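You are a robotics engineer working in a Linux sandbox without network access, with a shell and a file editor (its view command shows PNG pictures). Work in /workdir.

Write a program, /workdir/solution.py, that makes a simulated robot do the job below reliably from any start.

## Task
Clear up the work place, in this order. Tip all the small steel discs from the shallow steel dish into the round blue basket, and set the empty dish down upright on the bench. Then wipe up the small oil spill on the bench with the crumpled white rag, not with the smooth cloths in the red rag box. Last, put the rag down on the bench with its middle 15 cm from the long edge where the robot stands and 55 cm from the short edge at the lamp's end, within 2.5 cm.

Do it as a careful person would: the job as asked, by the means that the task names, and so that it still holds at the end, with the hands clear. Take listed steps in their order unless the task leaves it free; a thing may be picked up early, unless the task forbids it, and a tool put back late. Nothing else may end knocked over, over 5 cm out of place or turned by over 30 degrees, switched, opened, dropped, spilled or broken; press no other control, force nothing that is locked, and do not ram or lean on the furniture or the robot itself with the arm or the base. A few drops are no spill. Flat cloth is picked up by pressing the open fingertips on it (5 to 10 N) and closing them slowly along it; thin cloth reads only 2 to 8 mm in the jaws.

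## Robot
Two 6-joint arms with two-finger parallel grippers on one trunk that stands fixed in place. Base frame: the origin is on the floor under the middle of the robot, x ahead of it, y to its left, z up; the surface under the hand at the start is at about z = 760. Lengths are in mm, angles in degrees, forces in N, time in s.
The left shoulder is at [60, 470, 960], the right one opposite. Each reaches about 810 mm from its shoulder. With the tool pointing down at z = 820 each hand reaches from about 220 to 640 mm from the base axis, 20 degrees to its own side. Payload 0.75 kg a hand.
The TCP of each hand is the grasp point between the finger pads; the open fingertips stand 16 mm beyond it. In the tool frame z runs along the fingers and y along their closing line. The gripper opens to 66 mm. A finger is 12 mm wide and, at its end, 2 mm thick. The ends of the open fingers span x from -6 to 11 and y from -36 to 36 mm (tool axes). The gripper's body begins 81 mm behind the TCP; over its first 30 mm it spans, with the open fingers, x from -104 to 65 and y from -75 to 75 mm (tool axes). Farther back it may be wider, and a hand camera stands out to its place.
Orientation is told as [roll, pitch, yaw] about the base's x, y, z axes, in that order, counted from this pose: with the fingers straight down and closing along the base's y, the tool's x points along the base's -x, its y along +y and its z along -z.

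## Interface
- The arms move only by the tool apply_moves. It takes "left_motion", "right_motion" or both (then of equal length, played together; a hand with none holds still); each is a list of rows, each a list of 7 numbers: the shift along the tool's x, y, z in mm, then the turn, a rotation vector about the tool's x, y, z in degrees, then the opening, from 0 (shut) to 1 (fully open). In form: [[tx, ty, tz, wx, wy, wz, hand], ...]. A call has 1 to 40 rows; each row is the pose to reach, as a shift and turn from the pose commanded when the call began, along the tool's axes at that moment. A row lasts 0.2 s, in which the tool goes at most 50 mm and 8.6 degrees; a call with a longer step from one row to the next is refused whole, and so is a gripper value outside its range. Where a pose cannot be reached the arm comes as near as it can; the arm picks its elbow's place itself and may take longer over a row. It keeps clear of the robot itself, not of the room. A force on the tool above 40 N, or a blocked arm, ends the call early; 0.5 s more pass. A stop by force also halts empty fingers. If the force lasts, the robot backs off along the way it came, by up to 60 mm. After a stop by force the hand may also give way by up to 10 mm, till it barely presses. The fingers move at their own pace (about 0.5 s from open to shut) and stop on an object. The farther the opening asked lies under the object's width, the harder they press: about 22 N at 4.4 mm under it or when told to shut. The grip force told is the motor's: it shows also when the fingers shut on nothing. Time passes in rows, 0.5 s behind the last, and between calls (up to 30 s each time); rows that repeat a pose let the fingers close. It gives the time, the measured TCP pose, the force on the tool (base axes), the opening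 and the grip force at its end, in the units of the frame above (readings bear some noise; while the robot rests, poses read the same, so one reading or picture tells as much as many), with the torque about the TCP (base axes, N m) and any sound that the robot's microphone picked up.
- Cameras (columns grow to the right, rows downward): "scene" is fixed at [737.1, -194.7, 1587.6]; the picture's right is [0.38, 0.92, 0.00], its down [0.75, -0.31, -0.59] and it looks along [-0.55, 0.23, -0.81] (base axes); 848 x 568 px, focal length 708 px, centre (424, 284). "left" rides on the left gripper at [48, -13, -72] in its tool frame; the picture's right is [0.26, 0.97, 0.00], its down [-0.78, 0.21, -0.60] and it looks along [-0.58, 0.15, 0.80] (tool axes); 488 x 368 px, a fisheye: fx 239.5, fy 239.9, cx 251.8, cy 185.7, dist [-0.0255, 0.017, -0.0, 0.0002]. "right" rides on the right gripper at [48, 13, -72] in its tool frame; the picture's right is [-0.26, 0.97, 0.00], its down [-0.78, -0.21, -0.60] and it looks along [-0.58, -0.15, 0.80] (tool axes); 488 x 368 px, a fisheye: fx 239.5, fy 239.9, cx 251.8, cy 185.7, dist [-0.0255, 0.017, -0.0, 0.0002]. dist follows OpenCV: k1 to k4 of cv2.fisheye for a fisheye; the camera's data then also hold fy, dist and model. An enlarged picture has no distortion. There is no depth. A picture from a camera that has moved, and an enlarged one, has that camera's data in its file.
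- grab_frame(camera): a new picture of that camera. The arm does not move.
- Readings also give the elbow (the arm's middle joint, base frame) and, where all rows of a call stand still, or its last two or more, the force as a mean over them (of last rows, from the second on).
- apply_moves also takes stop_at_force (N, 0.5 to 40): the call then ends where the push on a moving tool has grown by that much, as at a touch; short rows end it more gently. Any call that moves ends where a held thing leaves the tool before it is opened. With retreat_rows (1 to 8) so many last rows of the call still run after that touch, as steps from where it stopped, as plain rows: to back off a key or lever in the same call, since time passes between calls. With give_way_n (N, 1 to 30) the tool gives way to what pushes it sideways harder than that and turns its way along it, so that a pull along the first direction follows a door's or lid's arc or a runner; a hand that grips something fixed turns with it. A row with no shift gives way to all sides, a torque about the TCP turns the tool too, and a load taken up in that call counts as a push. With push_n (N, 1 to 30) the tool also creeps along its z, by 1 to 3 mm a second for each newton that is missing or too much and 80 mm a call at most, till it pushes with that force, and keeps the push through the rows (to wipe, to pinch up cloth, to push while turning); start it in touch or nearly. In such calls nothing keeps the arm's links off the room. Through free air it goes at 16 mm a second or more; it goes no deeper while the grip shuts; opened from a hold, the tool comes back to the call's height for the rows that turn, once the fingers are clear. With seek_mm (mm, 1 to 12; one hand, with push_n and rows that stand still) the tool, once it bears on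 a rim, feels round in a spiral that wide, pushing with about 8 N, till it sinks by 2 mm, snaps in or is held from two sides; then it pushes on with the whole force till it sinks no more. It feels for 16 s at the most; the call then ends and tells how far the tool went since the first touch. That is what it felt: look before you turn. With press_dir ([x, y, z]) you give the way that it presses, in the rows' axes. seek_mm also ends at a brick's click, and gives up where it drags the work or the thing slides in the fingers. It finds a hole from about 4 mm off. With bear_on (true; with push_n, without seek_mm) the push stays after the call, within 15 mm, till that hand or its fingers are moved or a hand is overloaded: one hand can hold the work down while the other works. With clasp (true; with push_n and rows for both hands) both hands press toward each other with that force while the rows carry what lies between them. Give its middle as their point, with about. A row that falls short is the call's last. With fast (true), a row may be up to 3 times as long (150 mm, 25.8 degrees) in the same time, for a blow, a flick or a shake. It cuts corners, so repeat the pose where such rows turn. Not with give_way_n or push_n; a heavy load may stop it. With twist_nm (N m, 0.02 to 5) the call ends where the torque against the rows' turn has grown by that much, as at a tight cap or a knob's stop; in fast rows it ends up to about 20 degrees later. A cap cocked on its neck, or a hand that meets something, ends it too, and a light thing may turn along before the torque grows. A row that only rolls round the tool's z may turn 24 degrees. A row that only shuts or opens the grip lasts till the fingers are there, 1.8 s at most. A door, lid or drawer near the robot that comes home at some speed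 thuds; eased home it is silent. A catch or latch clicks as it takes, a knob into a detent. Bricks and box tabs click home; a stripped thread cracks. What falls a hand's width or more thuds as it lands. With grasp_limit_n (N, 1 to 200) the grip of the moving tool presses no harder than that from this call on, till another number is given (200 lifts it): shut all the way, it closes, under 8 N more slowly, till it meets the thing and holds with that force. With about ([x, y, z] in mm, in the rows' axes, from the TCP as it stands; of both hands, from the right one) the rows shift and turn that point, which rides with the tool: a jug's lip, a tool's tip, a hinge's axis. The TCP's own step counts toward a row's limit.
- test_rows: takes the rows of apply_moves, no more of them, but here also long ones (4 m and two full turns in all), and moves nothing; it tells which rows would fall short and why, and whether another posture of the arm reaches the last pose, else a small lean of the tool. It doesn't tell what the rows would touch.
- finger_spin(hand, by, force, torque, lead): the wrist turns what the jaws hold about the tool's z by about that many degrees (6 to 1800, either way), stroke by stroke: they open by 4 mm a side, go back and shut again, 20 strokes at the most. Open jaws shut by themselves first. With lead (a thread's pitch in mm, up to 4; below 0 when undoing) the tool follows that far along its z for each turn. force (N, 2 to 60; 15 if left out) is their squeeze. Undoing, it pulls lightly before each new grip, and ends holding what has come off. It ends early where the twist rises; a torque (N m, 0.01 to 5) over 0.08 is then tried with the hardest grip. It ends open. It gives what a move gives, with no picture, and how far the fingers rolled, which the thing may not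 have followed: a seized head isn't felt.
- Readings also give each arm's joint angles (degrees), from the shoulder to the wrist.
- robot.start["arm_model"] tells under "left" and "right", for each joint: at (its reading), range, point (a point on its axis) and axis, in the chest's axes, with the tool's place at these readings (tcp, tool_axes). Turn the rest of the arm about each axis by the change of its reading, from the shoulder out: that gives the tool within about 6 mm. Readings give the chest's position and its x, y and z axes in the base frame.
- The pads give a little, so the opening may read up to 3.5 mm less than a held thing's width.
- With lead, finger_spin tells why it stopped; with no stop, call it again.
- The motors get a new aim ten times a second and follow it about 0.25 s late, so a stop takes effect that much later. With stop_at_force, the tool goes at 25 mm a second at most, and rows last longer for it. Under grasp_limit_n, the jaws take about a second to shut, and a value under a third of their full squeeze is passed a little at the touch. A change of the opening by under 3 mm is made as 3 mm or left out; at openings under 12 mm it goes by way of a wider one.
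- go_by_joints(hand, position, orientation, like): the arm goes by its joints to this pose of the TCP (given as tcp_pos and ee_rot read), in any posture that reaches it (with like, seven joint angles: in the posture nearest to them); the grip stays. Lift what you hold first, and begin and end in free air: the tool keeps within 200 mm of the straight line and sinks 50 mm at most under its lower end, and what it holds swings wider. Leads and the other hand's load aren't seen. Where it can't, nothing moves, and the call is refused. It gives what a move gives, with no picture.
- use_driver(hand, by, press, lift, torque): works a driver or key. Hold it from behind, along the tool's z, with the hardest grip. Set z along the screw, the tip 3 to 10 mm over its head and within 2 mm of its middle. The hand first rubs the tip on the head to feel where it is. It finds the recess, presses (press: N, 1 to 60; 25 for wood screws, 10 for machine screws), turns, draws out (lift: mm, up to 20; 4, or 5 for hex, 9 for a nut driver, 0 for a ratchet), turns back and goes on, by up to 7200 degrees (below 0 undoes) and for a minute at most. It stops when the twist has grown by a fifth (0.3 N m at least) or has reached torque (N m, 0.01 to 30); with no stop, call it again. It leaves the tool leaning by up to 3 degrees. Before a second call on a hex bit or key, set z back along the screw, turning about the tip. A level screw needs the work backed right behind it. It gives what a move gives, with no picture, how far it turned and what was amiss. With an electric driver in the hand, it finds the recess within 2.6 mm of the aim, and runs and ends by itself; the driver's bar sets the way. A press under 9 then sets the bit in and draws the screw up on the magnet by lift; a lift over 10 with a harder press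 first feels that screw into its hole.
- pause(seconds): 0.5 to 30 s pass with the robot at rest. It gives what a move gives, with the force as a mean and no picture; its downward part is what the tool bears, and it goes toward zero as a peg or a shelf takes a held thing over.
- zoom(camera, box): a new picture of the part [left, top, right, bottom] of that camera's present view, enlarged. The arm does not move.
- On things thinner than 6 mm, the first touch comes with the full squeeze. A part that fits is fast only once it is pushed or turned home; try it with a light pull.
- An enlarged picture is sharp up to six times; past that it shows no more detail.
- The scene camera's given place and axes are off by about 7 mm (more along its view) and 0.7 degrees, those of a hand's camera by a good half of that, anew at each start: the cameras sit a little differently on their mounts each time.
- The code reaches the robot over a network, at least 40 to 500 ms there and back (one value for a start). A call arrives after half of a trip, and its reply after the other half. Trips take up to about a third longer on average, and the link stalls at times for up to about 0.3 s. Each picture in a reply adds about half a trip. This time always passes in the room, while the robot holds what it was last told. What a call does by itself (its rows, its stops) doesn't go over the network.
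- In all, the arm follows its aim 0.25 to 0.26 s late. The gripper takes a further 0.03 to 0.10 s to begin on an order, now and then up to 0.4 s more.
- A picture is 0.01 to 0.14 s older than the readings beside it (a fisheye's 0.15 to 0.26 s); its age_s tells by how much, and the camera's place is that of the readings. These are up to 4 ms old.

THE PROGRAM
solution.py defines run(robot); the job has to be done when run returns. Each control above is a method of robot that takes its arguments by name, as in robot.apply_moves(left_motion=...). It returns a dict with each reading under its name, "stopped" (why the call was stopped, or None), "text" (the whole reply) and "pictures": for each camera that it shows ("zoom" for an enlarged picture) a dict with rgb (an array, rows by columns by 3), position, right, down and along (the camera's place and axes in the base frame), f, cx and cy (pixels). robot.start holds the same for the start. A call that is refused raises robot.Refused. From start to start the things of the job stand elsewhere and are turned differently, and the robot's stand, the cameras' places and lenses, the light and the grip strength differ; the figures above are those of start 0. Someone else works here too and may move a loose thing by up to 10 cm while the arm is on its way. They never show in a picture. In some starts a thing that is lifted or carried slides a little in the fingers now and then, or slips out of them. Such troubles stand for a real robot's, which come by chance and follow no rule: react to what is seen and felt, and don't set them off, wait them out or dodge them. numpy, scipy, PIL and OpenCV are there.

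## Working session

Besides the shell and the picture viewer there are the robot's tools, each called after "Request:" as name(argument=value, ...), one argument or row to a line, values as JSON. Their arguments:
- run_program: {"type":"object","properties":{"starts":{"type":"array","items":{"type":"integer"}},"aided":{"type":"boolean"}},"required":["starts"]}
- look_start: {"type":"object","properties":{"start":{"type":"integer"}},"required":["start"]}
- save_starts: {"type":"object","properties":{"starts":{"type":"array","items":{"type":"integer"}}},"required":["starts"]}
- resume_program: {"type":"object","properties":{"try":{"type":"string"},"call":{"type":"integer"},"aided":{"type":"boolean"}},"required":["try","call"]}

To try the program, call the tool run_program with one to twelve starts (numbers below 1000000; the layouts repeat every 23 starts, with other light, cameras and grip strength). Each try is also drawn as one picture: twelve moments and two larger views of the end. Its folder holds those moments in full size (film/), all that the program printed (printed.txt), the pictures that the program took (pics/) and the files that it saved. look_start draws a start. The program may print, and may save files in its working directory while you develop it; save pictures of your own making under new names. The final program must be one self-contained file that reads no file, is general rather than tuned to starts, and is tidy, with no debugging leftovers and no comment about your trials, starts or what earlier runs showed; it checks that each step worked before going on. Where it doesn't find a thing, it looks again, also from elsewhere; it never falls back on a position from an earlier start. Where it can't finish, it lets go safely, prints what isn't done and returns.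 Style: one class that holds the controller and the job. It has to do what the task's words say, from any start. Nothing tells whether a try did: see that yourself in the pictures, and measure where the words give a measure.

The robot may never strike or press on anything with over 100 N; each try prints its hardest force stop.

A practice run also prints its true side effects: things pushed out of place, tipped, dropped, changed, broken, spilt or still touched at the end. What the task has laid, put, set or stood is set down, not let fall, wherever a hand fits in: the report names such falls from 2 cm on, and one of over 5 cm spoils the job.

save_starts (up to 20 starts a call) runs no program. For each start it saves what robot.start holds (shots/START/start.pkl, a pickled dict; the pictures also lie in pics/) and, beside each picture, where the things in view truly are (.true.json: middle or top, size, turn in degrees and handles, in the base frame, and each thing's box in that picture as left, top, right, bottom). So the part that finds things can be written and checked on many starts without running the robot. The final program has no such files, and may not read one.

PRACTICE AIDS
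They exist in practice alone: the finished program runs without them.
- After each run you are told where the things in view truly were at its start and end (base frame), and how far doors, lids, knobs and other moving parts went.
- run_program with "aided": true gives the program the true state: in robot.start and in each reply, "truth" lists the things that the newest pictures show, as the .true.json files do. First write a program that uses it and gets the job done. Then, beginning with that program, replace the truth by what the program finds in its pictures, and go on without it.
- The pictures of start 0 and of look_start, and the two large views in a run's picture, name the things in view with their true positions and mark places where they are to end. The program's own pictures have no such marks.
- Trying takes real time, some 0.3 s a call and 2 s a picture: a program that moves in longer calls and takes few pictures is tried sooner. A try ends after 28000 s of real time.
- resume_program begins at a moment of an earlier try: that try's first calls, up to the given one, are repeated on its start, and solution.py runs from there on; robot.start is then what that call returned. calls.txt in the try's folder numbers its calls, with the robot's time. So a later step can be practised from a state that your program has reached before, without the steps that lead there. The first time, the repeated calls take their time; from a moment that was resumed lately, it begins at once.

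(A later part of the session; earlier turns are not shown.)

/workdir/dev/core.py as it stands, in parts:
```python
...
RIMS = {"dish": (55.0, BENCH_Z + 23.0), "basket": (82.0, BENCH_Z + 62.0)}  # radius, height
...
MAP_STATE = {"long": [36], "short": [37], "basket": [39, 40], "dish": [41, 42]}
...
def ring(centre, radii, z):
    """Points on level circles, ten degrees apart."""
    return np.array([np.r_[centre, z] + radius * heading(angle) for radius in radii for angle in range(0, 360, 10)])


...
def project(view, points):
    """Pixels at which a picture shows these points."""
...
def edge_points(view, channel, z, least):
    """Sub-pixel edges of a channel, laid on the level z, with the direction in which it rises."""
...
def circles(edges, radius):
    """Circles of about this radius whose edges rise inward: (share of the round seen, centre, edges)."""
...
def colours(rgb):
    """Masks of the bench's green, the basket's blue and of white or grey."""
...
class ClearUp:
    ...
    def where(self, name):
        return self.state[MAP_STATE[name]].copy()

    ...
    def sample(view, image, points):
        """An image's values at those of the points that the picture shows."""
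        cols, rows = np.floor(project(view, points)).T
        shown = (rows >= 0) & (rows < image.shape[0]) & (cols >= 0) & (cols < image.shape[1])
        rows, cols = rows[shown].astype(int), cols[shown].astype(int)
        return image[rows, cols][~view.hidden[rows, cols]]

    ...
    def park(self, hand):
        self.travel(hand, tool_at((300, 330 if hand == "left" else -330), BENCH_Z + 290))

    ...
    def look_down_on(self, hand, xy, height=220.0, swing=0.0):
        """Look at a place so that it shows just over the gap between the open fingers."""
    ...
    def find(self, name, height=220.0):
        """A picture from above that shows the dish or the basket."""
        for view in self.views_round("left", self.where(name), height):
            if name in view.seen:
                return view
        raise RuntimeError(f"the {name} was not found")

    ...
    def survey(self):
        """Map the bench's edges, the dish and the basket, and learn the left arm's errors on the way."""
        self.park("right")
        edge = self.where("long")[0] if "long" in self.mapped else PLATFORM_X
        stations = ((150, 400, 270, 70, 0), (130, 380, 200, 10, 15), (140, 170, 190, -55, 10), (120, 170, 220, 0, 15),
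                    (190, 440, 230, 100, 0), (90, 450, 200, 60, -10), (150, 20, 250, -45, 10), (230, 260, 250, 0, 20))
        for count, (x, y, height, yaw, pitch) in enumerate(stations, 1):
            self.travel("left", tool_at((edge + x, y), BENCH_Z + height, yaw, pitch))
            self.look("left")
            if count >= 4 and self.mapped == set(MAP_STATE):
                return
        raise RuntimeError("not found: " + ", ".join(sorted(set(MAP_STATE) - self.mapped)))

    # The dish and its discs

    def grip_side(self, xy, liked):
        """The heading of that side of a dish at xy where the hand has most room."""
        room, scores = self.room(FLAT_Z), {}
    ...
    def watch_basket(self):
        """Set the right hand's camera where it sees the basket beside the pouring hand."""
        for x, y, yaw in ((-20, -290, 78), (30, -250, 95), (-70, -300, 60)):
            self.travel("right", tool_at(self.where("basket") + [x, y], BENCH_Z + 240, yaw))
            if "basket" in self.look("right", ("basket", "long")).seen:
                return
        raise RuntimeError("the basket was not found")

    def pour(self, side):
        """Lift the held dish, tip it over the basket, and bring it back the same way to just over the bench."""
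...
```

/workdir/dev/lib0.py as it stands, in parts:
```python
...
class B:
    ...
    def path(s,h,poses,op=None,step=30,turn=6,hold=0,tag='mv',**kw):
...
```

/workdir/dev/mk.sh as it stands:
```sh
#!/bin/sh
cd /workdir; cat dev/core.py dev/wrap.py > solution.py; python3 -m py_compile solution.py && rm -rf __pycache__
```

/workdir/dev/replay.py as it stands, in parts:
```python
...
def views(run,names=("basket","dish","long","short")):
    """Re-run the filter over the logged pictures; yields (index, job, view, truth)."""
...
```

Request:
run_program(
  starts=[55,65,88,58,64,61,1000,5003,77777,123456,654321,999998],
)

```text
start 55: the program ran to its end; ended at 253 s after 118 calls; force stops 0; side effects: none; picture: runs/020_start55/film.png
truly, at the start (base frame, mm): steel sample dish middle [374.0, 263.0, 772.0], turned -146.0 degrees; blue basket middle [495.0, 90.0, 793.0], turned -90.0 degrees; sample disc middle [364.0, 256.0, 765.0], turned -50.0 degrees; sample disc middle [385.0, 258.0, 765.0], turned -49.0 degrees; sample disc middle [373.0, 275.0, 765.0], turned -84.0 degrees; sample disc middle [347.0, 245.0, 765.0], turned -112.0 degrees; sample disc middle [371.0, 230.0, 765.0], turned -140.0 degrees; sample disc middle [398.0, 241.0, 765.0], turned -100.0 degrees; sample disc middle [406.0, 267.0, 765.0], turned -97.0 degrees; sample disc middle [391.0, 291.0, 765.0], turned -141.0 degrees; sample disc middle [362.0, 293.0, 765.0], turned -140.0 degrees; sample disc middle [343.0, 273.0, 765.0], turned -26.0 degrees; green bench top top [685.0, -600.0, 760.0], turned -90.0 degrees; white rag middle [363.0, -147.0, 768.0], its own corners [[277.0, -169.0, 760.0], [399.0, -232.0, 760.0], [437.0, -118.0, 764.0], [332.0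, -55.0, 760.0]], 76% lying open; dimmer dial middle [607.0, 186.0, 797.0], turned to 0.0 degrees (shut 0.0, open 270.0); lamp dimmer middle [632.0, 294.0, 794.0], turned -4.0 degrees
truly, at the end (base frame, mm): steel sample dish middle [469.0, 484.0, 772.0], turned -146.0 degrees; blue basket middle [495.0, 90.0, 793.0], turned -90.0 degrees; sample disc middle [523.0, 103.0, 765.0], turned -171.0 degrees; sample disc middle [500.0, 111.0, 765.0], turned -78.0 degrees; sample disc middle [508.0, 129.0, 768.0], turned -32.0 degrees; sample disc middle [516.0, 122.0, 769.0], turned -66.0 degrees; sample disc middle [516.0, 85.0, 766.0], turned -78.0 degrees; sample disc middle [502.0, 98.0, 768.0], turned -8.0 degrees; sample disc middle [495.0, 114.0, 768.0], turned -75.0 degrees; sample disc middle [476.0, 113.0, 767.0], turned -118.0 degrees; sample disc middle [497.0, 130.0, 768.0], turned -64.0 degrees; sample disc middle [485.0, 109.0, 766.0], turned -49.0 degrees; green bench top top [685.0, -600.0, 760.0], turned -90.0 degrees; white rag middle [392.0, 321.0, 769.0], its own corners [[364.0, 272.0, 760.0], [437.0, 281.0, 760.0], [398.0, 329.0, 760.0], [372.0, 327.0, 760.0]], 33% lying open; steel disc middle [345.0, -351.0, 763.0], turned -57.0 degrees; steel disc middle [343.0, -365.0, 761.0], turned -53.0 degrees
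truly, parts that move: dimmer dial turns from 0 (shut) to 270 (open) degrees: 0 at the start, 0 to 0 on the way, 0 at the end
 real 1063 s

start 65: the program ran to its end; ended at 272 s after 122 calls; force stops 0; side effects: none; picture: runs/020_start65/film.png
truly, at the start (base frame, mm): steel sample dish middle [297.0, 133.0, 772.0], turned -2.0 degrees; blue basket middle [495.0, 90.0, 793.0], turned -90.0 degrees; sample disc middle [309.0, 133.0, 765.0], turned 95.0 degrees; sample disc middle [291.0, 144.0, 765.0], turned 95.0 degrees; sample disc middle [291.0, 123.0, 765.0], turned 60.0 degrees; sample disc middle [330.0, 132.0, 765.0], turned 32.0 degrees; sample disc middle [318.0, 158.0, 765.0], turned 5.0 degrees; sample disc middle [291.0, 165.0, 765.0], turned 44.0 degrees; sample disc middle [268.0, 148.0, 765.0], turned 47.0 degrees; sample disc middle [267.0, 120.0, 765.0], turned 4.0 degrees; sample disc middle [289.0, 101.0, 765.0], turned 4.0 degrees; sample disc middle [316.0, 107.0, 765.0], turned 118.0 degrees; green bench top top [685.0, -600.0, 760.0], turned -90.0 degrees; white rag middle [363.0, -147.0, 768.0], its own corners [[277.0, -169.0, 760.0], [399.0, -232.0, 760.0], [437.0, -118.0, 764.0], [332.0, -55.0, 760.0]], 76% lying open; dimmer dial middle [607.0, 186.0, 797.0], turned to 0.0 degrees (shut 0.0, open 270.0); lamp dimmer middle [632.0, 294.0, 794.0], turned -4.0 degrees
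truly, at the end (base frame, mm): steel sample dish middle [471.0, 489.0, 772.0], turned -3.0 degrees; blue basket middle [495.0, 90.0, 793.0], turned -90.0 degrees; sample disc middle [493.0, 127.0, 767.0], turned -11.0 degrees; sample disc middle [500.0, 106.0, 768.0], turned -50.0 degrees; sample disc middle [516.0, 118.0, 766.0], turned -116.0 degrees; sample disc middle [526.0, 81.0, 765.0], turned -38.0 degrees; sample disc middle [519.0, 97.0, 766.0], turned 145.0 degrees; sample disc middle [494.0, 83.0, 765.0], turned 118.0 degrees; sample disc middle [496.0, 107.0, 767.0], turned -144.0 degrees; green bench top top [685.0, -600.0, 760.0], turned -90.0 degrees; white rag middle [398.0, 328.0, 768.0], its own corners [[412.0, 299.0, 760.0], [425.0, 287.0, 760.0], [410.0, 348.0, 760.0], [376.0, 337.0, 760.0]], 28% lying open; steel disc middle [345.0, -351.0, 763.0], turned -57.0 degrees; steel disc middle [353.0, -334.0, 761.0], turned -59.0 degrees; steel disc middle [343.0, -365.0, 761.0], turned -53.0 degrees; steel disc middle [366.0, -327.0, 764.0], turned -13.0 degrees; steel disc middle [363.0, -340.0, 763.0], turned -11.0 degrees
truly, parts that move: dimmer dial turns from 0 (shut) to 270 (open) degrees: 0 at the start, 0 to 0 on the way, 0 at the end
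 real 1144 s

start 88: the program ran to its end; ended at 268 s after 122 calls; force stops 0; side effects: none; picture: runs/020_start88/film.png
truly, at the start (base frame, mm): steel sample dish middle [297.0, 133.0, 772.0], turned -2.0 degrees; blue basket middle [495.0, 90.0, 793.0], turned -90.0 degrees; sample disc middle [309.0, 133.0, 765.0], turned 95.0 degrees; sample disc middle [291.0, 144.0, 765.0], turned 95.0 degrees; sample disc middle [291.0, 123.0, 765.0], turned 60.0 degrees; sample disc middle [330.0, 132.0, 765.0], turned 32.0 degrees; sample disc middle [318.0, 158.0, 765.0], turned 5.0 degrees; sample disc middle [291.0, 165.0, 765.0], turned 44.0 degrees; sample disc middle [268.0, 148.0, 765.0], turned 47.0 degrees; sample disc middle [267.0, 120.0, 765.0], turned 4.0 degrees; sample disc middle [289.0, 101.0, 765.0], turned 4.0 degrees; sample disc middle [317.0, 107.0, 765.0], turned 118.0 degrees; green bench top top [685.0, -600.0, 760.0], turned -90.0 degrees; white rag middle [363.0, -147.0, 768.0], its own corners [[277.0, -169.0, 760.0], [398.0, -232.0, 760.0], [437.0, -119.0, 764.0], [332.0, -55.0, 760.0]], 76% lying open; steel disc middle [370.0, -319.0, 761.0], turned -67.0 degrees; steel disc middle [366.0, -327.0, 764.0], turned -14.0 degrees
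truly, at the end (base frame, mm): steel sample dish middle [473.0, 475.0, 772.0], turned -34.0 degrees; blue basket middle [495.0, 90.0, 793.0], turned -90.0 degrees; sample disc middle [499.0, 122.0, 765.0], turned 37.0 degrees; sample disc middle [519.0, 114.0, 765.0], turned 133.0 degrees; sample disc middle [527.0, 102.0, 766.0], turned -10.0 degrees; sample disc middle [476.0, 119.0, 765.0], turned 155.0 degrees; sample disc middle [494.0, 102.0, 766.0], turned 6.0 degrees; sample disc middle [484.0, 98.0, 765.0], turned 163.0 degrees; sample disc middle [531.0, 87.0, 768.0], turned 170.0 degrees; sample disc middle [522.0, 66.0, 766.0], turned 14.0 degrees; sample disc middle [515.0, 86.0, 765.0], turned -93.0 degrees; sample disc middle [512.0, 84.0, 766.0], turned 176.0 degrees; green bench top top [685.0, -600.0, 760.0], turned -90.0 degrees; white rag middle [393.0, 317.0, 768.0], its own corners [[398.0, 288.0, 763.0], [418.0, 278.0, 761.0], [388.0, 326.0, 760.0], [359.0, 334.0, 760.0]], 30% lying open; steel disc middle [345.0, -351.0, 763.0], turned -57.0 degrees; steel disc middle [353.0, -334.0, 761.0], turned -59.0 degrees
truly, parts that move: dimmer dial turns from 0 (shut) to 270 (open) degrees: 0 at the start, 0 to 0 on the way, 0 at the end
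 real 1083 s

start 58: the program ran to its end; ended at 288 s after 125 calls; force stops 0; side effects: none; picture: runs/020_start58/film.png
truly, at the start (base frame, mm): steel sample dish middle [388.0, 129.0, 772.0], turned 178.0 degrees; blue basket middle [545.0, 40.0, 793.0], turned -90.0 degrees; sample disc middle [376.0, 129.0, 765.0], turned -85.0 degrees; sample disc middle [394.0, 118.0, 765.0], turned -85.0 degrees; sample disc middle [394.0, 139.0, 765.0], turned -120.0 degrees; sample disc middle [355.0, 130.0, 765.0], turned -147.0 degrees; sample disc middle [367.0, 104.0, 765.0], turned -175.0 degrees; sample disc middle [394.0, 97.0, 765.0], turned -136.0 degrees; sample disc middle [417.0, 114.0, 765.0], turned -133.0 degrees; sample disc middle [418.0, 142.0, 765.0], turned -176.0 degrees; sample disc middle [396.0, 161.0, 765.0], turned -176.0 degrees; sample disc middle [368.0, 155.0, 765.0], turned -62.0 degrees; green bench top top [735.0, -650.0, 760.0], turned -90.0 degrees; white rag middle [413.0, -197.0, 768.0], its own corners [[327.0, -219.0, 760.0], [449.0, -282.0, 760.0], [487.0, -168.0, 764.0], [382.0, -105.0, 760.0]], 76% lying open
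truly, at the end (base frame, mm): steel sample dish middle [518.0, 433.0, 772.0], turned 171.0 degrees; blue basket middle [545.0, 40.0, 793.0], turned -90.0 degrees; sample disc middle [557.0, 59.0, 767.0], turned -53.0 degrees; sample disc middle [542.0, 63.0, 766.0], turned -24.0 degrees; sample disc middle [533.0, 73.0, 768.0], turned 31.0 degrees; sample disc middle [572.0, 62.0, 766.0], turned 10.0 degrees; sample disc middle [567.0, 39.0, 765.0], turned -33.0 degrees; sample disc middle [553.0, 57.0, 769.0], turned 21.0 degrees; sample disc middle [522.0, 51.0, 767.0], turned -30.0 degrees; sample disc middle [575.0, 45.0, 767.0], turned 174.0 degrees; sample disc middle [539.0, 55.0, 767.0], turned -134.0 degrees; green bench top top [735.0, -650.0, 760.0], turned -90.0 degrees; white rag middle [441.0, 277.0, 767.0], its own corners [[438.0, 234.0, 760.0], [472.0, 255.0, 760.0], [434.0, 306.0, 760.0], [397.0, 273.0, 762.0]], 33% lying open; steel disc middle [395.0, -401.0, 763.0], turned -57.0 degrees; steel disc middle [403.0, -384.0, 761.0], turned -59.0 degrees; steel disc middle [416.0, -377.0, 764.0], turned -13.0 degrees
truly, parts that move: dimmer dial turns from 0 (shut) to 270 (open) degrees: 0 at the start, 0 to 0 on the way, 0 at the end
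 real 1082 s

start 64: the program ran to its end; ended at 229 s after 117 calls; force stops 0; side effects: none; picture: runs/020_start64/film.png
truly, at the start (base frame, mm): steel sample dish middle [429.0, 225.0, 772.0], turned -105.0 degrees; blue basket middle [545.0, 40.0, 793.0], turned -90.0 degrees; sample disc middle [426.0, 213.0, 765.0], turned -9.0 degrees; sample disc middle [441.0, 228.0, 765.0], turned -8.0 degrees; sample disc middle [420.0, 234.0, 765.0], turned -43.0 degrees; sample disc middle [421.0, 193.0, 765.0], turned -71.0 degrees; sample disc middle [448.0, 199.0, 765.0], turned -99.0 degrees; sample disc middle [462.0, 224.0, 765.0], turned -59.0 degrees; sample disc middle [450.0, 250.0, 765.0], turned -56.0 degrees; sample disc middle [423.0, 257.0, 765.0], turned -100.0 degrees; sample disc middle [400.0, 240.0, 765.0], turned -99.0 degrees; sample disc middle [399.0, 212.0, 765.0], turned 15.0 degrees; white rag middle [413.0, -197.0, 768.0], its own corners [[327.0, -219.0, 760.0], [448.0, -282.0, 760.0], [487.0, -169.0, 764.0], [382.0, -105.0, 760.0]], 76% lying open; steel disc middle [420.0, -369.0, 761.0], turned -67.0 degrees; steel disc middle [416.0, -377.0, 764.0], turned -14.0 degrees; steel disc middle [403.0, -384.0, 761.0], turned -59.0 degrees
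truly, at the end (base frame, mm): steel sample dish middle [520.0, 429.0, 772.0], turned -110.0 degrees; blue basket middle [545.0, 39.0, 793.0], turned -91.0 degrees; sample disc middle [556.0, 82.0, 770.0], turned -19.0 degrees; sample disc middle [542.0, 70.0, 765.0], turned -121.0 degrees; sample disc middle [526.0, 61.0, 766.0], turned -78.0 degrees; sample disc middle [570.0, 60.0, 767.0], turned -45.0 degrees; sample disc middle [554.0, 48.0, 767.0], turned -40.0 degrees; sample disc middle [539.0, 38.0, 765.0], turned 33.0 degrees; sample disc middle [519.0, 62.0, 767.0], turned 5.0 degrees; sample disc middle [551.0, 67.0, 768.0], turned -25.0 degrees; sample disc middle [545.0, 46.0, 766.0], turned 13.0 degrees; sample disc middle [568.0, 70.0, 767.0], turned -109.0 degrees; green bench top top [735.0, -650.0, 760.0], turned -90.0 degrees; white rag middle [440.0, 268.0, 767.0], its own corners [[443.0, 269.0, 760.0], [449.0, 210.0, 767.0], [455.0, 271.0, 766.0], [420.0, 304.0, 765.0]], 31% lying open; steel disc middle [395.0, -401.0, 763.0], turned -57.0 degrees; steel disc middle [403.0, -384.0, 761.0], turned -59.0 degrees
truly, parts that move: dimmer dial turns from 0 (shut) to 270 (open) degrees: 0 at the start, 0 to 0 on the way, 0 at the end
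 real 980 s

start 61: the program ran to its end; ended at 253 s after 117 calls; force stops 0; side effects: none; picture: runs/020_start61/film.png
truly, at the start (base frame, mm): steel sample dish middle [421.0, 211.0, 772.0], turned -91.0 degrees; blue basket middle [495.0, 40.0, 793.0], turned -90.0 degrees; sample disc middle [421.0, 199.0, 765.0], turned 6.0 degrees; sample disc middle [432.0, 217.0, 765.0], turned 6.0 degrees; sample disc middle [411.0, 217.0, 765.0], turned -29.0 degrees; sample disc middle [420.0, 178.0, 765.0], turned -57.0 degrees; sample disc middle [446.0, 190.0, 765.0], turned -85.0 degrees; sample disc middle [453.0, 218.0, 765.0], turned -45.0 degrees; sample disc middle [436.0, 240.0, 765.0], turned -42.0 degrees; sample disc middle [407.0, 241.0, 765.0], turned -86.0 degrees; sample disc middle [389.0, 219.0, 765.0], turned -85.0 degrees; sample disc middle [395.0, 191.0, 765.0], turned 29.0 degrees; white rag middle [363.0, -197.0, 768.0], its own corners [[277.0, -219.0, 760.0], [399.0, -282.0, 760.0], [437.0, -168.0, 764.0], [332.0, -105.0, 760.0]], 76% lying open; steel disc middle [370.0, -369.0, 761.0], turned -67.0 degrees; steel disc middle [367.0, -377.0, 764.0], turned -14.0 degrees; steel disc middle [396.0, -364.0, 761.0], turned -9.0 degrees
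truly, at the end (base frame, mm): steel sample dish middle [464.0, 440.0, 772.0], turned -101.0 degrees; blue basket middle [495.0, 40.0, 793.0], turned -90.0 degrees; sample disc middle [524.0, 69.0, 770.0], turned -66.0 degrees; sample disc middle [506.0, 68.0, 765.0], turned -20.0 degrees; sample disc middle [520.0, 80.0, 771.0], turned -37.0 degrees; sample disc middle [516.0, 44.0, 766.0], turned 29.0 degrees; sample disc middle [484.0, 48.0, 765.0], turned -127.0 degrees; sample disc middle [491.0, 56.0, 767.0], turned -32.0 degrees; sample disc middle [486.0, 64.0, 767.0], turned 43.0 degrees; sample disc middle [529.0, 42.0, 768.0], turned 65.0 degrees; sample disc middle [518.0, 24.0, 765.0], turned 56.0 degrees; white rag middle [393.0, 276.0, 768.0], its own corners [[381.0, 234.0, 767.0], [435.0, 247.0, 774.0], [407.0, 305.0, 760.0], [363.0, 300.0, 762.0]], 29% lying open; steel disc middle [366.0, -377.0, 764.0], turned -13.0 degrees; steel disc middle [353.0, -384.0, 761.0], turned -59.0 degrees; steel disc middle [345.0, -401.0, 763.0], turned -57.0 degrees; steel disc middle [370.0, -369.0, 761.0], turned -67.0 degrees
truly, parts that move: dimmer dial turns from 0 (shut) to 270 (open) degrees: 0 at the start, 0 to 0 on the way, 0 at the end
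 real 1113 s

start 1000: the program ran to its end; ended at 248 s after 117 calls; force stops 0; side effects: none; picture: runs/020_start1000/film.png
truly, at the start (base frame, mm): steel sample dish middle [275.0, 154.0, 772.0], turned -166.0 degrees; blue basket middle [445.0, 40.0, 793.0], turned -90.0 degrees; sample disc middle [263.0, 151.0, 765.0], turned -69.0 degrees; sample disc middle [284.0, 145.0, 765.0], turned -69.0 degrees; sample disc middle [278.0, 166.0, 765.0], turned -104.0 degrees; sample disc middle [243.0, 146.0, 765.0], turned -131.0 degrees; sample disc middle [262.0, 124.0, 765.0], turned -159.0 degrees; sample disc middle [290.0, 125.0, 765.0], turned -120.0 degrees; sample disc middle [307.0, 148.0, 765.0], turned -116.0 degrees; sample disc middle [300.0, 175.0, 765.0], turned -160.0 degrees; sample disc middle [274.0, 187.0, 765.0], turned -160.0 degrees; sample disc middle [249.0, 174.0, 765.0], turned -46.0 degrees; green bench top top [635.0, -650.0, 760.0], turned -90.0 degrees; white rag middle [313.0, -197.0, 768.0], its own corners [[227.0, -219.0, 760.0], [348.0, -282.0, 760.0], [387.0, -169.0, 764.0], [282.0, -105.0, 760.0]], 76% lying open; dimmer dial middle [557.0, 136.0, 797.0], turned to 0.0 degrees (shut 0.0, open 270.0); lamp dimmer middle [582.0, 244.0, 794.0], turned -5.0 degrees
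truly, at the end (base frame, mm): steel sample dish middle [416.0, 435.0, 772.0], turned -175.0 degrees; blue basket middle [445.0, 40.0, 793.0], turned -90.0 degrees; sample disc middle [480.0, 46.0, 766.0], turned 148.0 degrees; sample disc middle [459.0, 64.0, 765.0], turned -138.0 degrees; sample disc middle [452.0, 72.0, 766.0], turned -140.0 degrees; sample disc middle [475.0, 22.0, 766.0], turned 54.0 degrees; sample disc middle [459.0, 31.0, 766.0], turned 168.0 degrees; sample disc middle [469.0, 63.0, 766.0], turned 104.0 degrees; sample disc middle [444.0, 44.0, 766.0], turned -83.0 degrees; sample disc middle [441.0, 73.0, 765.0], turned -83.0 degrees; sample disc middle [447.0, 53.0, 767.0], turned -133.0 degrees; sample disc middle [470.0, 42.0, 767.0], turned 82.0 degrees; white rag middle [346.0, 275.0, 768.0], its own corners [[317.0, 234.0, 760.0], [389.0, 247.0, 763.0], [349.0, 316.0, 760.0], [317.0, 298.0, 763.0]], 36% lying open; steel disc middle [316.0, -377.0, 764.0], turned -13.0 degrees; steel disc middle [320.0, -369.0, 761.0], turned -67.0 degrees; steel disc middle [336.0, -377.0, 764.0], turned 27.0 degrees
truly, parts that move: dimmer dial turns from 0 (shut) to 270 (open) degrees: 0 at the start, 0 to 0 on the way, 0 at the end
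 real 1080 s

start 5003: the program ran to its end; ended at 239 s after 130 calls; force stops 0; side effects: none; picture: runs/020_start5003/film.png
truly, at the start (base frame, mm): steel sample dish middle [388.0, 129.0, 772.0], turned 178.0 degrees; blue basket middle [545.0, 40.0, 793.0], turned -90.0 degrees; sample disc middle [376.0, 129.0, 765.0], turned -85.0 degrees; sample disc middle [394.0, 118.0, 765.0], turned -85.0 degrees; sample disc middle [394.0, 139.0, 765.0], turned -120.0 degrees; sample disc middle [355.0, 130.0, 765.0], turned -147.0 degrees; sample disc middle [367.0, 104.0, 765.0], turned -175.0 degrees; sample disc middle [394.0, 97.0, 765.0], turned -136.0 degrees; sample disc middle [417.0, 114.0, 765.0], turned -133.0 degrees; sample disc middle [418.0, 142.0, 765.0], turned -176.0 degrees; sample disc middle [396.0, 161.0, 765.0], turned -176.0 degrees; sample disc middle [368.0, 155.0, 765.0], turned -62.0 degrees; green bench top top [735.0, -650.0, 760.0], turned -90.0 degrees; white rag middle [413.0, -197.0, 768.0], its own corners [[327.0, -219.0, 760.0], [449.0, -282.0, 760.0], [487.0, -168.0, 764.0], [382.0, -105.0, 760.0]], 76% lying open; steel disc middle [420.0, -369.0, 761.0], turned -67.0 degrees
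truly, at the end (base frame, mm): steel sample dish middle [516.0, 429.0, 772.0], turned 168.0 degrees; blue basket middle [545.0, 40.0, 793.0], turned -90.0 degrees; sample disc middle [577.0, 67.0, 769.0], turned -58.0 degrees; sample disc middle [567.0, 52.0, 767.0], turned 62.0 degrees; sample disc middle [551.0, 40.0, 765.0], turned -38.0 degrees; sample disc middle [578.0, 36.0, 765.0], turned -153.0 degrees; sample disc middle [540.0, 57.0, 765.0], turned 28.0 degrees; sample disc middle [532.0, 55.0, 766.0], turned -26.0 degrees; sample disc middle [558.0, 63.0, 767.0], turned -89.0 degrees; sample disc middle [521.0, 37.0, 765.0], turned -148.0 degrees; sample disc middle [533.0, 73.0, 767.0], turned 37.0 degrees; green bench top top [735.0, -650.0, 760.0], turned -90.0 degrees; white rag middle [450.0, 276.0, 769.0], its own corners [[409.0, 244.0, 760.0], [500.0, 247.0, 760.0], [446.0, 265.0, 762.0], [418.0, 300.0, 760.0]], 28% lying open; steel disc middle [395.0, -401.0, 763.0], turned -57.0 degrees; steel disc middle [403.0, -384.0, 761.0], turned -59.0 degrees; steel disc middle [416.0, -377.0, 764.0], turned -13.0 degrees
truly, parts that move: dimmer dial turns from 0 (shut) to 270 (open) degrees: 0 at the start, 0 to 0 on the way, 0 at the end
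MISHAP empty_dish the basket was not found
 real 1036 s

start 77777: the program ran to its end; ended at 243 s after 120 calls; force stops 0; side effects: none; picture: runs/020_start77777/film.png
truly, at the start (base frame, mm): steel sample dish middle [338.0, 279.0, 772.0], turned -119.0 degrees; blue basket middle [445.0, 90.0, 793.0], turned -90.0 degrees; sample disc middle [332.0, 268.0, 765.0], turned -22.0 degrees; sample disc middle [350.0, 279.0, 765.0], turned -22.0 degrees; sample disc middle [332.0, 289.0, 765.0], turned -57.0 degrees; sample disc middle [322.0, 250.0, 765.0], turned -85.0 degrees; sample disc middle [350.0, 249.0, 765.0], turned -112.0 degrees; sample disc middle [369.0, 270.0, 765.0], turned -73.0 degrees; sample disc middle [365.0, 298.0, 765.0], turned -70.0 degrees; sample disc middle [340.0, 312.0, 765.0], turned -113.0 degrees; sample disc middle [314.0, 301.0, 765.0], turned -113.0 degrees; sample disc middle [306.0, 274.0, 765.0], turned 1.0 degrees; green bench top top [635.0, -600.0, 760.0], turned -90.0 degrees; white rag middle [313.0, -147.0, 768.0], its own corners [[227.0, -169.0, 760.0], [349.0, -232.0, 760.0], [387.0, -118.0, 764.0], [282.0, -55.0, 760.0]], 76% lying open; small red box middle [594.0, -22.0, 798.0], turned -98.0 degrees; green basket middle [468.0, -293.0, 793.0], turned -78.0 degrees
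truly, at the end (base frame, mm): steel sample dish middle [414.0, 488.0, 772.0], turned -127.0 degrees; blue basket middle [445.0, 90.0, 793.0], turned -90.0 degrees; sample disc middle [478.0, 101.0, 765.0], turned 174.0 degrees; sample disc middle [462.0, 113.0, 766.0], turned -147.0 degrees; sample disc middle [445.0, 119.0, 766.0], turned 24.0 degrees; sample disc middle [479.0, 90.0, 766.0], turned -111.0 degrees; sample disc middle [462.0, 80.0, 766.0], turned -66.0 degrees; sample disc middle [457.0, 100.0, 767.0], turned -57.0 degrees; sample disc middle [443.0, 107.0, 767.0], turned -24.0 degrees; sample disc middle [434.0, 118.0, 765.0], turned 21.0 degrees; sample disc middle [450.0, 126.0, 768.0], turned 87.0 degrees; sample disc middle [446.0, 83.0, 765.0], turned 174.0 degrees; green bench top top [635.0, -600.0, 760.0], turned -90.0 degrees; white rag middle [345.0, 324.0, 770.0], its own corners [[324.0, 275.0, 760.0], [400.0, 294.0, 760.0], [361.0, 346.0, 760.0], [316.0, 343.0, 763.0]], 34% lying open; steel disc middle [317.0, -327.0, 764.0], turned -13.0 degrees; steel disc middle [313.0, -340.0, 763.0], turned -11.0 degrees
truly, parts that move: dimmer dial turns from 0 (shut) to 270 (open) degrees: 0 at the start, 0 to 0 on the way, 0 at the end
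 real 1067 s

start 123456: the program ran to its end; ended at 249 s after 118 calls; force stops 0; side effects: none; picture: runs/020_start123456/film.png
truly, at the start (base frame, mm): steel sample dish middle [421.0, 211.0, 772.0], turned -91.0 degrees; blue basket middle [495.0, 40.0, 793.0], turned -90.0 degrees; sample disc middle [421.0, 199.0, 765.0], turned 6.0 degrees; sample disc middle [432.0, 217.0, 765.0], turned 6.0 degrees; sample disc middle [411.0, 217.0, 765.0], turned -29.0 degrees; sample disc middle [420.0, 178.0, 765.0], turned -57.0 degrees; sample disc middle [446.0, 190.0, 765.0], turned -85.0 degrees; sample disc middle [453.0, 218.0, 765.0], turned -45.0 degrees; sample disc middle [436.0, 240.0, 765.0], turned -42.0 degrees; sample disc middle [407.0, 240.0, 765.0], turned -86.0 degrees; sample disc middle [389.0, 219.0, 765.0], turned -85.0 degrees; sample disc middle [395.0, 191.0, 765.0], turned 29.0 degrees; white rag middle [363.0, -197.0, 768.0], its own corners [[277.0, -219.0, 760.0], [398.0, -282.0, 760.0], [437.0, -169.0, 764.0], [332.0, -105.0, 760.0]], 76% lying open; dimmer dial middle [607.0, 136.0, 797.0], turned to 0.0 degrees (shut 0.0, open 270.0); lamp dimmer middle [632.0, 244.0, 794.0], turned -5.0 degrees; steel disc middle [370.0, -369.0, 761.0], turned -67.0 degrees
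truly, at the end (base frame, mm): steel sample dish middle [466.0, 439.0, 772.0], turned -101.0 degrees; blue basket middle [495.0, 40.0, 793.0], turned -90.0 degrees; sample disc middle [509.0, 58.0, 765.0], turned -151.0 degrees; sample disc middle [464.0, 56.0, 765.0], turned -163.0 degrees; sample disc middle [497.0, 75.0, 765.0], turned -151.0 degrees; sample disc middle [500.0, 70.0, 766.0], turned 67.0 degrees; sample disc middle [522.0, 20.0, 765.0], turned 9.0 degrees; sample disc middle [486.0, 52.0, 765.0], turned 130.0 degrees; sample disc middle [528.0, 50.0, 767.0], turned -109.0 degrees; sample disc middle [515.0, 82.0, 771.0], turned 93.0 degrees; sample disc middle [528.0, 58.0, 767.0], turned 24.0 degrees; sample disc middle [522.0, 31.0, 766.0], turned -171.0 degrees; green bench top top [685.0, -650.0, 760.0], turned -90.0 degrees; white rag middle [400.0, 273.0, 769.0], its own corners [[420.0, 238.0, 763.0], [441.0, 249.0, 764.0], [417.0, 296.0, 760.0], [372.0, 288.0, 760.0]], 33% lying open; steel disc middle [366.0, -377.0, 764.0], turned -13.0 degrees; steel disc middle [353.0, -384.0, 761.0], turned -59.0 degrees
truly, parts that move: dimmer dial turns from 0 (shut) to 270 (open) degrees: 0 at the start, 0 to 0 on the way, 0 at the end; lamp head turns from 0 (shut) to 45 (open) degrees: -0 at the start, -0 to -0 on the way, -0 at the end
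 real 1068 s

start 654321: the program ran to its end; ended at 277 s after 117 calls; force stops 0; side effects: none; picture: runs/020_start654321/film.png
truly, at the start (base frame, mm): steel sample dish middle [273.0, 157.0, 772.0], turned -131.0 degrees; blue basket middle [445.0, 40.0, 793.0], turned -90.0 degrees; sample disc middle [265.0, 148.0, 765.0], turned -34.0 degrees; sample disc middle [285.0, 155.0, 765.0], turned -34.0 degrees; sample disc middle [269.0, 168.0, 765.0], turned -69.0 degrees; sample disc middle [252.0, 132.0, 765.0], turned -97.0 degrees; sample disc middle [279.0, 125.0, 765.0], turned -124.0 degrees; sample disc middle [302.0, 142.0, 765.0], turned -85.0 degrees; sample disc middle [303.0, 170.0, 765.0], turned -82.0 degrees; sample disc middle [282.0, 188.0, 765.0], turned -125.0 degrees; sample disc middle [254.0, 183.0, 765.0], turned -125.0 degrees; sample disc middle [241.0, 158.0, 765.0], turned -11.0 degrees; green bench top top [635.0, -650.0, 760.0], turned -90.0 degrees; white rag middle [313.0, -197.0, 768.0], its own corners [[227.0, -219.0, 760.0], [348.0, -282.0, 760.0], [387.0, -169.0, 764.0], [282.0, -105.0, 760.0]], 76% lying open; lamp dimmer middle [582.0, 244.0, 794.0], turned -5.0 degrees; dimmer dial middle [557.0, 136.0, 797.0], turned to 0.0 degrees (shut 0.0, open 270.0)
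truly, at the end (base frame, mm): steel sample dish middle [422.0, 433.0, 772.0], turned -130.0 degrees; blue basket middle [445.0, 40.0, 793.0], turned -90.0 degrees; sample disc middle [444.0, 71.0, 765.0], turned -147.0 degrees; sample disc middle [460.0, 64.0, 766.0], turned 73.0 degrees; sample disc middle [458.0, 35.0, 766.0], turned 40.0 degrees; sample disc middle [442.0, 53.0, 766.0], turned -21.0 degrees; sample disc middle [425.0, 66.0, 767.0], turned 26.0 degrees; sample disc middle [457.0, 73.0, 768.0], turned -166.0 degrees; sample disc middle [467.0, 49.0, 767.0], turned -146.0 degrees; sample disc middle [479.0, 38.0, 766.0], turned 45.0 degrees; white rag middle [348.0, 279.0, 771.0], its own corners [[346.0, 239.0, 760.0], [359.0, 228.0, 762.0], [365.0, 307.0, 761.0], [321.0, 280.0, 760.0]], 24% lying open; steel disc middle [316.0, -377.0, 764.0], turned -13.0 degrees; steel disc middle [336.0, -377.0, 764.0], turned 27.0 degrees; steel disc middle [320.0, -369.0, 761.0], turned -67.0 degrees; steel disc middle [313.0, -390.0, 763.0], turned -11.0 degrees; steel disc middle [303.0, -384.0, 761.0], turned -59.0 degrees
truly, parts that move: dimmer dial turns from 0 (shut) to 270 (open) degrees: 0 at the start, 0 to 0 on the way, 0 at the end
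 real 1127 s

start 999998: the program ran to its end; ended at 263 s after 117 calls; force stops 0; side effects: none; picture: runs/020_start999998/film.png
truly, at the start (base frame, mm): steel sample dish middle [308.0, 223.0, 772.0], turned 52.0 degrees; blue basket middle [445.0, 40.0, 793.0], turned -90.0 degrees; sample disc middle [316.0, 233.0, 765.0], turned 149.0 degrees; sample disc middle [296.0, 225.0, 765.0], turned 149.0 degrees; sample disc middle [313.0, 212.0, 765.0], turned 114.0 degrees; sample disc middle [328.0, 249.0, 765.0], turned 86.0 degrees; sample disc middle [300.0, 255.0, 765.0], turned 59.0 degrees; sample disc middle [279.0, 237.0, 765.0], turned 98.0 degrees; sample disc middle [279.0, 208.0, 765.0], turned 101.0 degrees; sample disc middle [301.0, 191.0, 765.0], turned 58.0 degrees; sample disc middle [329.0, 198.0, 765.0], turned 58.0 degrees; sample disc middle [341.0, 223.0, 765.0], turned 172.0 degrees; green bench top top [635.0, -650.0, 760.0], turned -90.0 degrees; white rag middle [313.0, -197.0, 768.0], its own corners [[227.0, -219.0, 760.0], [348.0, -282.0, 760.0], [387.0, -169.0, 764.0], [282.0, -105.0, 760.0]], 76% lying open; dimmer dial middle [557.0, 136.0, 797.0], turned to 0.0 degrees (shut 0.0, open 270.0); lamp dimmer middle [582.0, 244.0, 794.0], turned -5.0 degrees
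truly, at the end (base frame, mm): steel sample dish middle [416.0, 440.0, 772.0], turned 48.0 degrees; blue basket middle [445.0, 40.0, 793.0], turned -90.0 degrees; sample disc middle [458.0, 72.0, 766.0], turned 63.0 degrees; sample disc middle [473.0, 45.0, 766.0], turned -99.0 degrees; sample disc middle [450.0, 73.0, 768.0], turned 68.0 degrees; sample disc middle [470.0, 65.0, 768.0], turned 150.0 degrees; sample disc middle [470.0, 16.0, 766.0], turned -167.0 degrees; sample disc middle [459.0, 29.0, 766.0], turned -40.0 degrees; sample disc middle [455.0, 39.0, 765.0], turned -152.0 degrees; sample disc middle [461.0, 60.0, 769.0], turned 12.0 degrees; sample disc middle [429.0, 70.0, 765.0], turned -176.0 degrees; white rag middle [343.0, 278.0, 772.0], its own corners [[372.0, 248.0, 760.0], [371.0, 262.0, 760.0], [324.0, 303.0, 767.0], [315.0, 270.0, 760.0]], 24% lying open; steel disc middle [316.0, -377.0, 764.0], turned -13.0 degrees; steel disc middle [336.0, -377.0, 764.0], turned 27.0 degrees; steel disc middle [320.0, -369.0, 761.0], turned -67.0 degrees; steel disc middle [346.0, -364.0, 761.0], turned -9.0 degrees
truly, parts that move: dimmer dial turns from 0 (shut) to 270 (open) degrees: 0 at the start, 0 to 0 on the way, 0 at the end
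 real 1088 s
```

```bash
cd /workdir/dev && sed -n 1,40p ../runs/020_start5003/log.txt | cut -c1-150 | grep -n "watch\|pic#\|MISHAP" | tail -14; cat > ev2.py <<'EOF'
"""Unaided runs: sheet of the last zoom of each run, enhanced, from the pics folder."""
import glob,sys,os,cv2,numpy as np
ims=[]
for d in sorted(glob.glob(f'/workdir/runs/{sys.argv[1]}_start*'),key=lambda p:int(p.split('start')[-1])):
    z=sorted(glob.glob(d+'/pics/*zoom*.png')); im=cv2.imread(z[-1]) if z else np.zeros((9,9,3),np.uint8)
    calls=open(d+'/calls.txt').read()
    print(os.path.basename(d),'zooms',len(z),'calls',calls.count('\n'))
    im=cv2.resize(im,(380,250),interpolation=cv2.INTER_AREA); cv2.putText(im,os.path.basename(d),(4,240),0,.55,(0,255,255),1); ims.append(im)
while len(ims)%4: ims.append(ims[0]*0)
cv2.imwrite('/workdir/dev/t.png',np.vstack([np.hstack(ims[i:i+4]) for i in range(0,len(ims),4)]))
EOF
python3 ev2.py 020 | tr '\n' ';'
```

```text
11:   pic#13 left saw ['dish', 'long'] basket [535.4  40.9] dish [380.  128.6] goal [437.6 271.5] skew 0.1
13:   pic#16 left saw ['basket', 'dish', 'long'] basket [533.9  41.1] dish [378.8 128.4] goal [436.2 268.2] skew 0.2
14:#17  17.9 [  28] travel<watch_basket      r true [ 510.4 -248.7  993.9] read [508.4, -260.2, 989.4] F [-23. -10.  -7.] w 66.0 0.1  
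15:   pic#19 right saw ['long'] basket [535.  42.] dish [379.8 128.9] goal [436.9 269.1] skew 0.3
16:   pic#21 right saw ['long'] basket [535.1  41.8] dish [379.9 128.7] goal [436.9 268.9] skew 0.3
17:#22  21.6 [  37] travel<watch_basket      r true [ 467.1 -259.1  981. ] read [464.8, -273.4, 977.8] F [20. 10.  3.] w 66.0 0.0  
18:   pic#24 right saw ['long'] basket [537.2  44. ] dish [381.5 130. ] goal [437.7 270.6] skew 0.7
19:MISHAP empty_dish the basket was not found
21:   pic#27 left saw ['basket', 'dish', 'long'] basket [537.  44.] dish [381.4 129.8] goal [437.7 270.3] skew 0.6
22:#28  26.2 [  46] travel<watch_basket      r true [ 514.4 -246.1  993.8] read [512.1, -259.3, 991.3] F [-24. -11.  -7.] w 66.0 0.0  
23:   pic#30 right saw ['long'] basket [537.6  44.6] dish [381.9 130.2] goal [438.  270.8] skew 0.7
24:   pic#32 right saw ['basket', 'long'] basket [538.2  44.1] dish [382.5 129.7] goal [438.5 270.6] skew 0.8
27:   pic#36 left saw ['dish', 'long'] basket [538.4  44.8] dish [382.8 130.5] goal [439.1 268.3] skew 0.6
33:   pic#42 right saw ['basket'] basket [537.9  44. ] dish [382.4 130. ] goal [438.9 267.8] skew 0.6
020_start55 zooms 2 calls 118;020_start58 zooms 2 calls 125;020_start61 zooms 2 calls 117;020_start64 zooms 2 calls 117;020_start65 zooms 2 calls 122;020_start88 zooms 2 calls 122;020_start1000 zooms 2 calls 117;020_start5003 zooms 2 calls 130;020_start77777 zooms 2 calls 120;020_start123456 zooms 2 calls 118;020_start654321 zooms 2 calls 117;020_start999998 zooms 2 calls 117;
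```

View /workdir/dev/t.png

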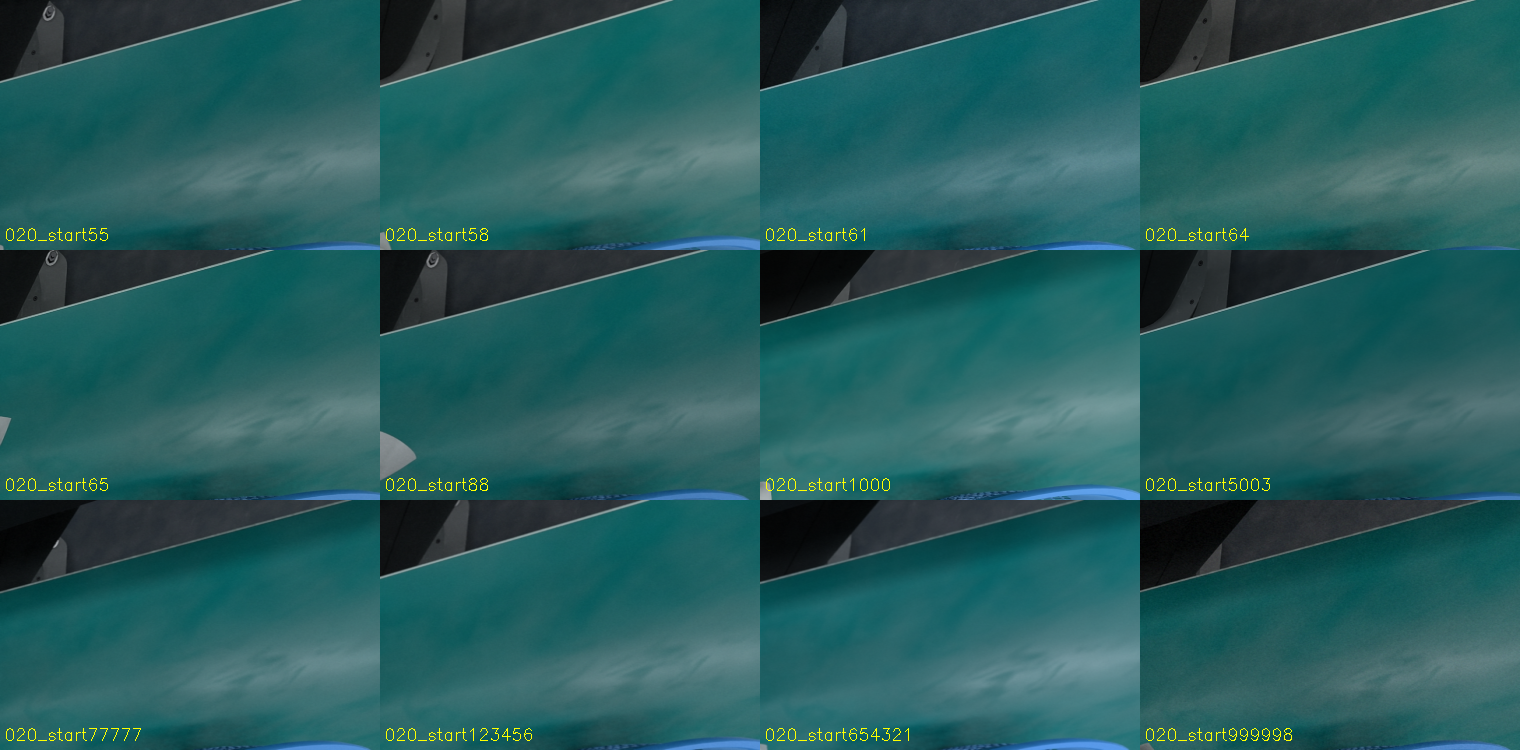

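```bash
cd /workdir/dev && cat > t_b.py <<'EOF'
from replay import *
ims=[]
for i,j,v,t in views('020_start5003'):
    if i in (19,21,24,30,32,42):
        im=v.rgb.copy(); radius,z=RIMS['basket']
        red,green,blue=v.rgb.astype(np.float32).transpose(2,0,1)
        e=edge_points(v,blue-green,z,4)
        print(i,v.seen,j.mount_known,j.where('basket'),j.state[18:24])
        for share,c,rim in circles(e,radius):
            inner=j.sample(v,v.colours.blue,ring(c,[.95*radius],z)); outer=j.sample(v,v.colours.bench,ring(c,[radius+4],z))
            print('   ',round(share,2),c,np.median(rim.grain).round(2),len(inner),inner.mean().round(2),outer.sum())
        for q in project(v,np.c_[e.points,np.full(len(e.points),z)]).astype(int): cv2.circle(im,tuple(q.tolist()),0,(255,255,0))
        for q in project(v,ring(j.where('basket'),[82],z)).astype(int): cv2.circle(im,tuple(q.tolist()),1,(255,0,0))
        ims.append(im)
    if i>42: break
cv2.imwrite('t.png',np.vstack([np.hstack(ims[:3]),np.hstack(ims[3:])])[...,::-1])
EOF
python3 t_b.py
```

```text
19 {'long'} {'left', 'right'} [535.  42.] [ 0.1 -0.5 -0.1  3.1 -2.2 -2.5]
21 {'long'} {'left', 'right'} [535.1  41.8] [ 0.2 -0.4 -0.3  2.9 -2.1 -2.4]
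24 {'long'} {'left', 'right'} [537.2  44. ] [ 0.1 -0.6  0.4  2.7 -2.8 -2.9]
30 {'long'} {'left', 'right'} [537.6  44.6] [ 0.2 -0.6  0.6  2.5 -3.1 -2.9]
    0.69 [543.4  57.2] 2.19 27 1.0 0
32 {'long', 'basket'} {'left', 'right'} [538.2  44.1] [ 1.1 -0.1  0.5  1.6 -3.1 -2.3]
    0.69 [538.2  44.4] 2.15 27 1.0 15
42 {'long', 'basket'} {'left', 'right'} [537.8  44. ] [ 1.3 -0.2  0.5  1.5 -3.1 -1.9]
    0.67 [537.4  44.3] 2.06 26 1.0 14
```

View /workdir/dev/t.png

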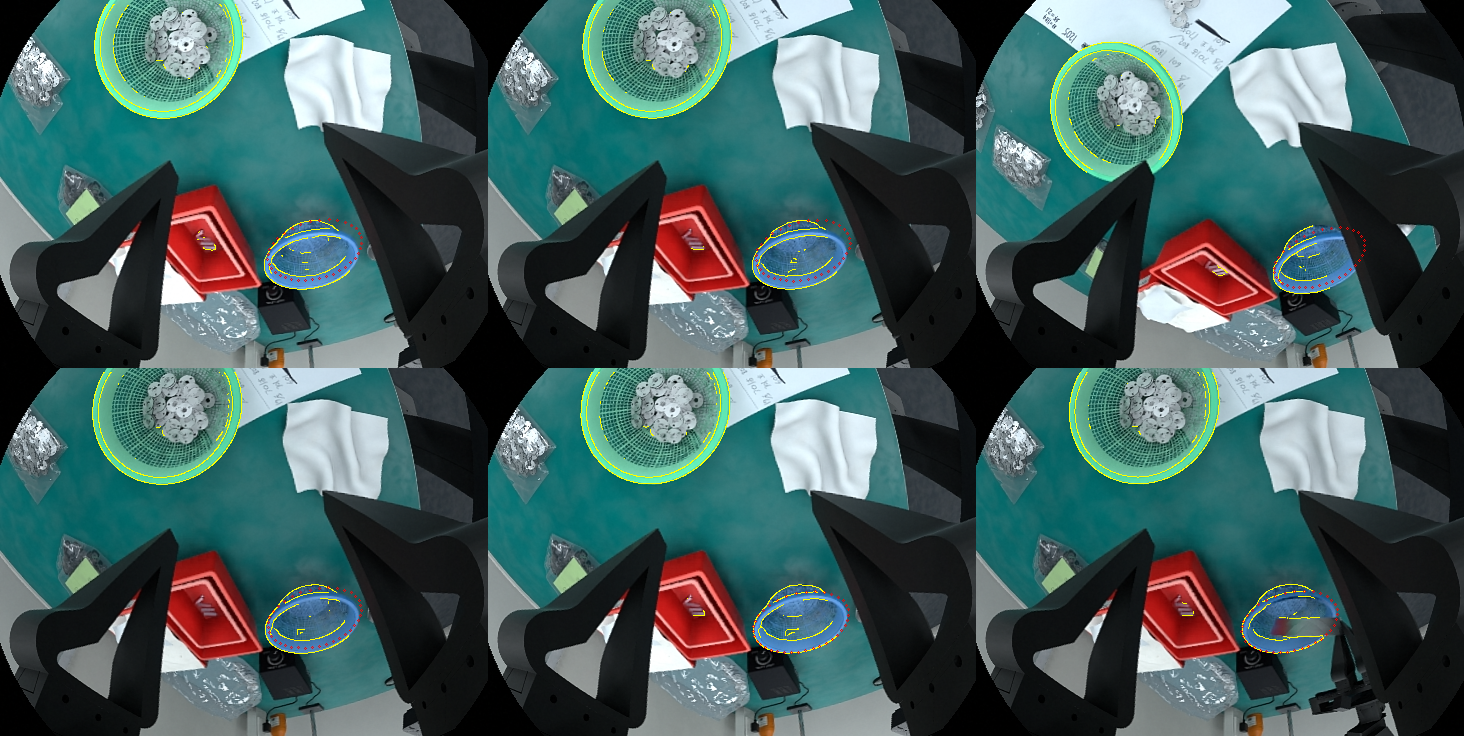

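```bash
cd /workdir && python3 - <<'EOF'
p='dev/core.py'; s=open(p).read()
def rep(a,b,n=1):
    global s
    assert s.count(a)==n,(a,s.count(a))
    s=s.replace(a,b)
rep('''and learn the left arm's errors on the way."""''','''and learn both arms' errors on the way."""''')
rep('''            if count >= 4 and self.mapped == set(MAP_STATE):
                return
        raise RuntimeError("not found: " + ", ".join(sorted(set(MAP_STATE) - self.mapped)))
''','''            if count >= 4 and self.mapped == set(MAP_STATE):
                break
        else:
            raise RuntimeError("not found: " + ", ".join(sorted(set(MAP_STATE) - self.mapped)))
        self.park("left")
        self.look_down_on("right", self.where("basket") - [70, 70])
        self.park("right")
''')
rep('''        """Set the right hand's camera where it sees the basket beside the pouring hand."""''',
'''        """Set the right hand's camera where it sees the basket beside the pouring hand, else look with the left."""''')
rep('''                return
        raise RuntimeError("the basket was not found")
''','''                return
        self.find("basket")
''')
open(p,'w').write(s)
EOF
cd dev; cat t_r3.py
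```

```text
from replay import *
import sys
for run in sys.argv[1:]:
  print(run); L=log(run)
  for i,j,v,T in views(run):
    who=L[i].get('who',[''])
    tr=[t['centre'] for t in (T or []) if t['name']=='white rag'] if isinstance(T,list) else []
    if i==0: j.rag_in(v)
    if not tr or v.dist is None or i==0 or j.opening[v.hand]<1: continue
    tr=np.array(tr[0][:2])
    if np.linalg.norm(tr-v.pose[:2,3])>200: continue
    r=j.rag_in(v,tr)
    o=np.round((j.where('basket')-[445,40])/50)*50
    print('  ',i,v.hand,int(v.pose[2,3]),tr,None if r is None else (r.centre-tr,int(r.area),float(round(r.on_bench,2)),float(round(r.cut,2))),'goalerr',j.goal()-o-[345,270])
```

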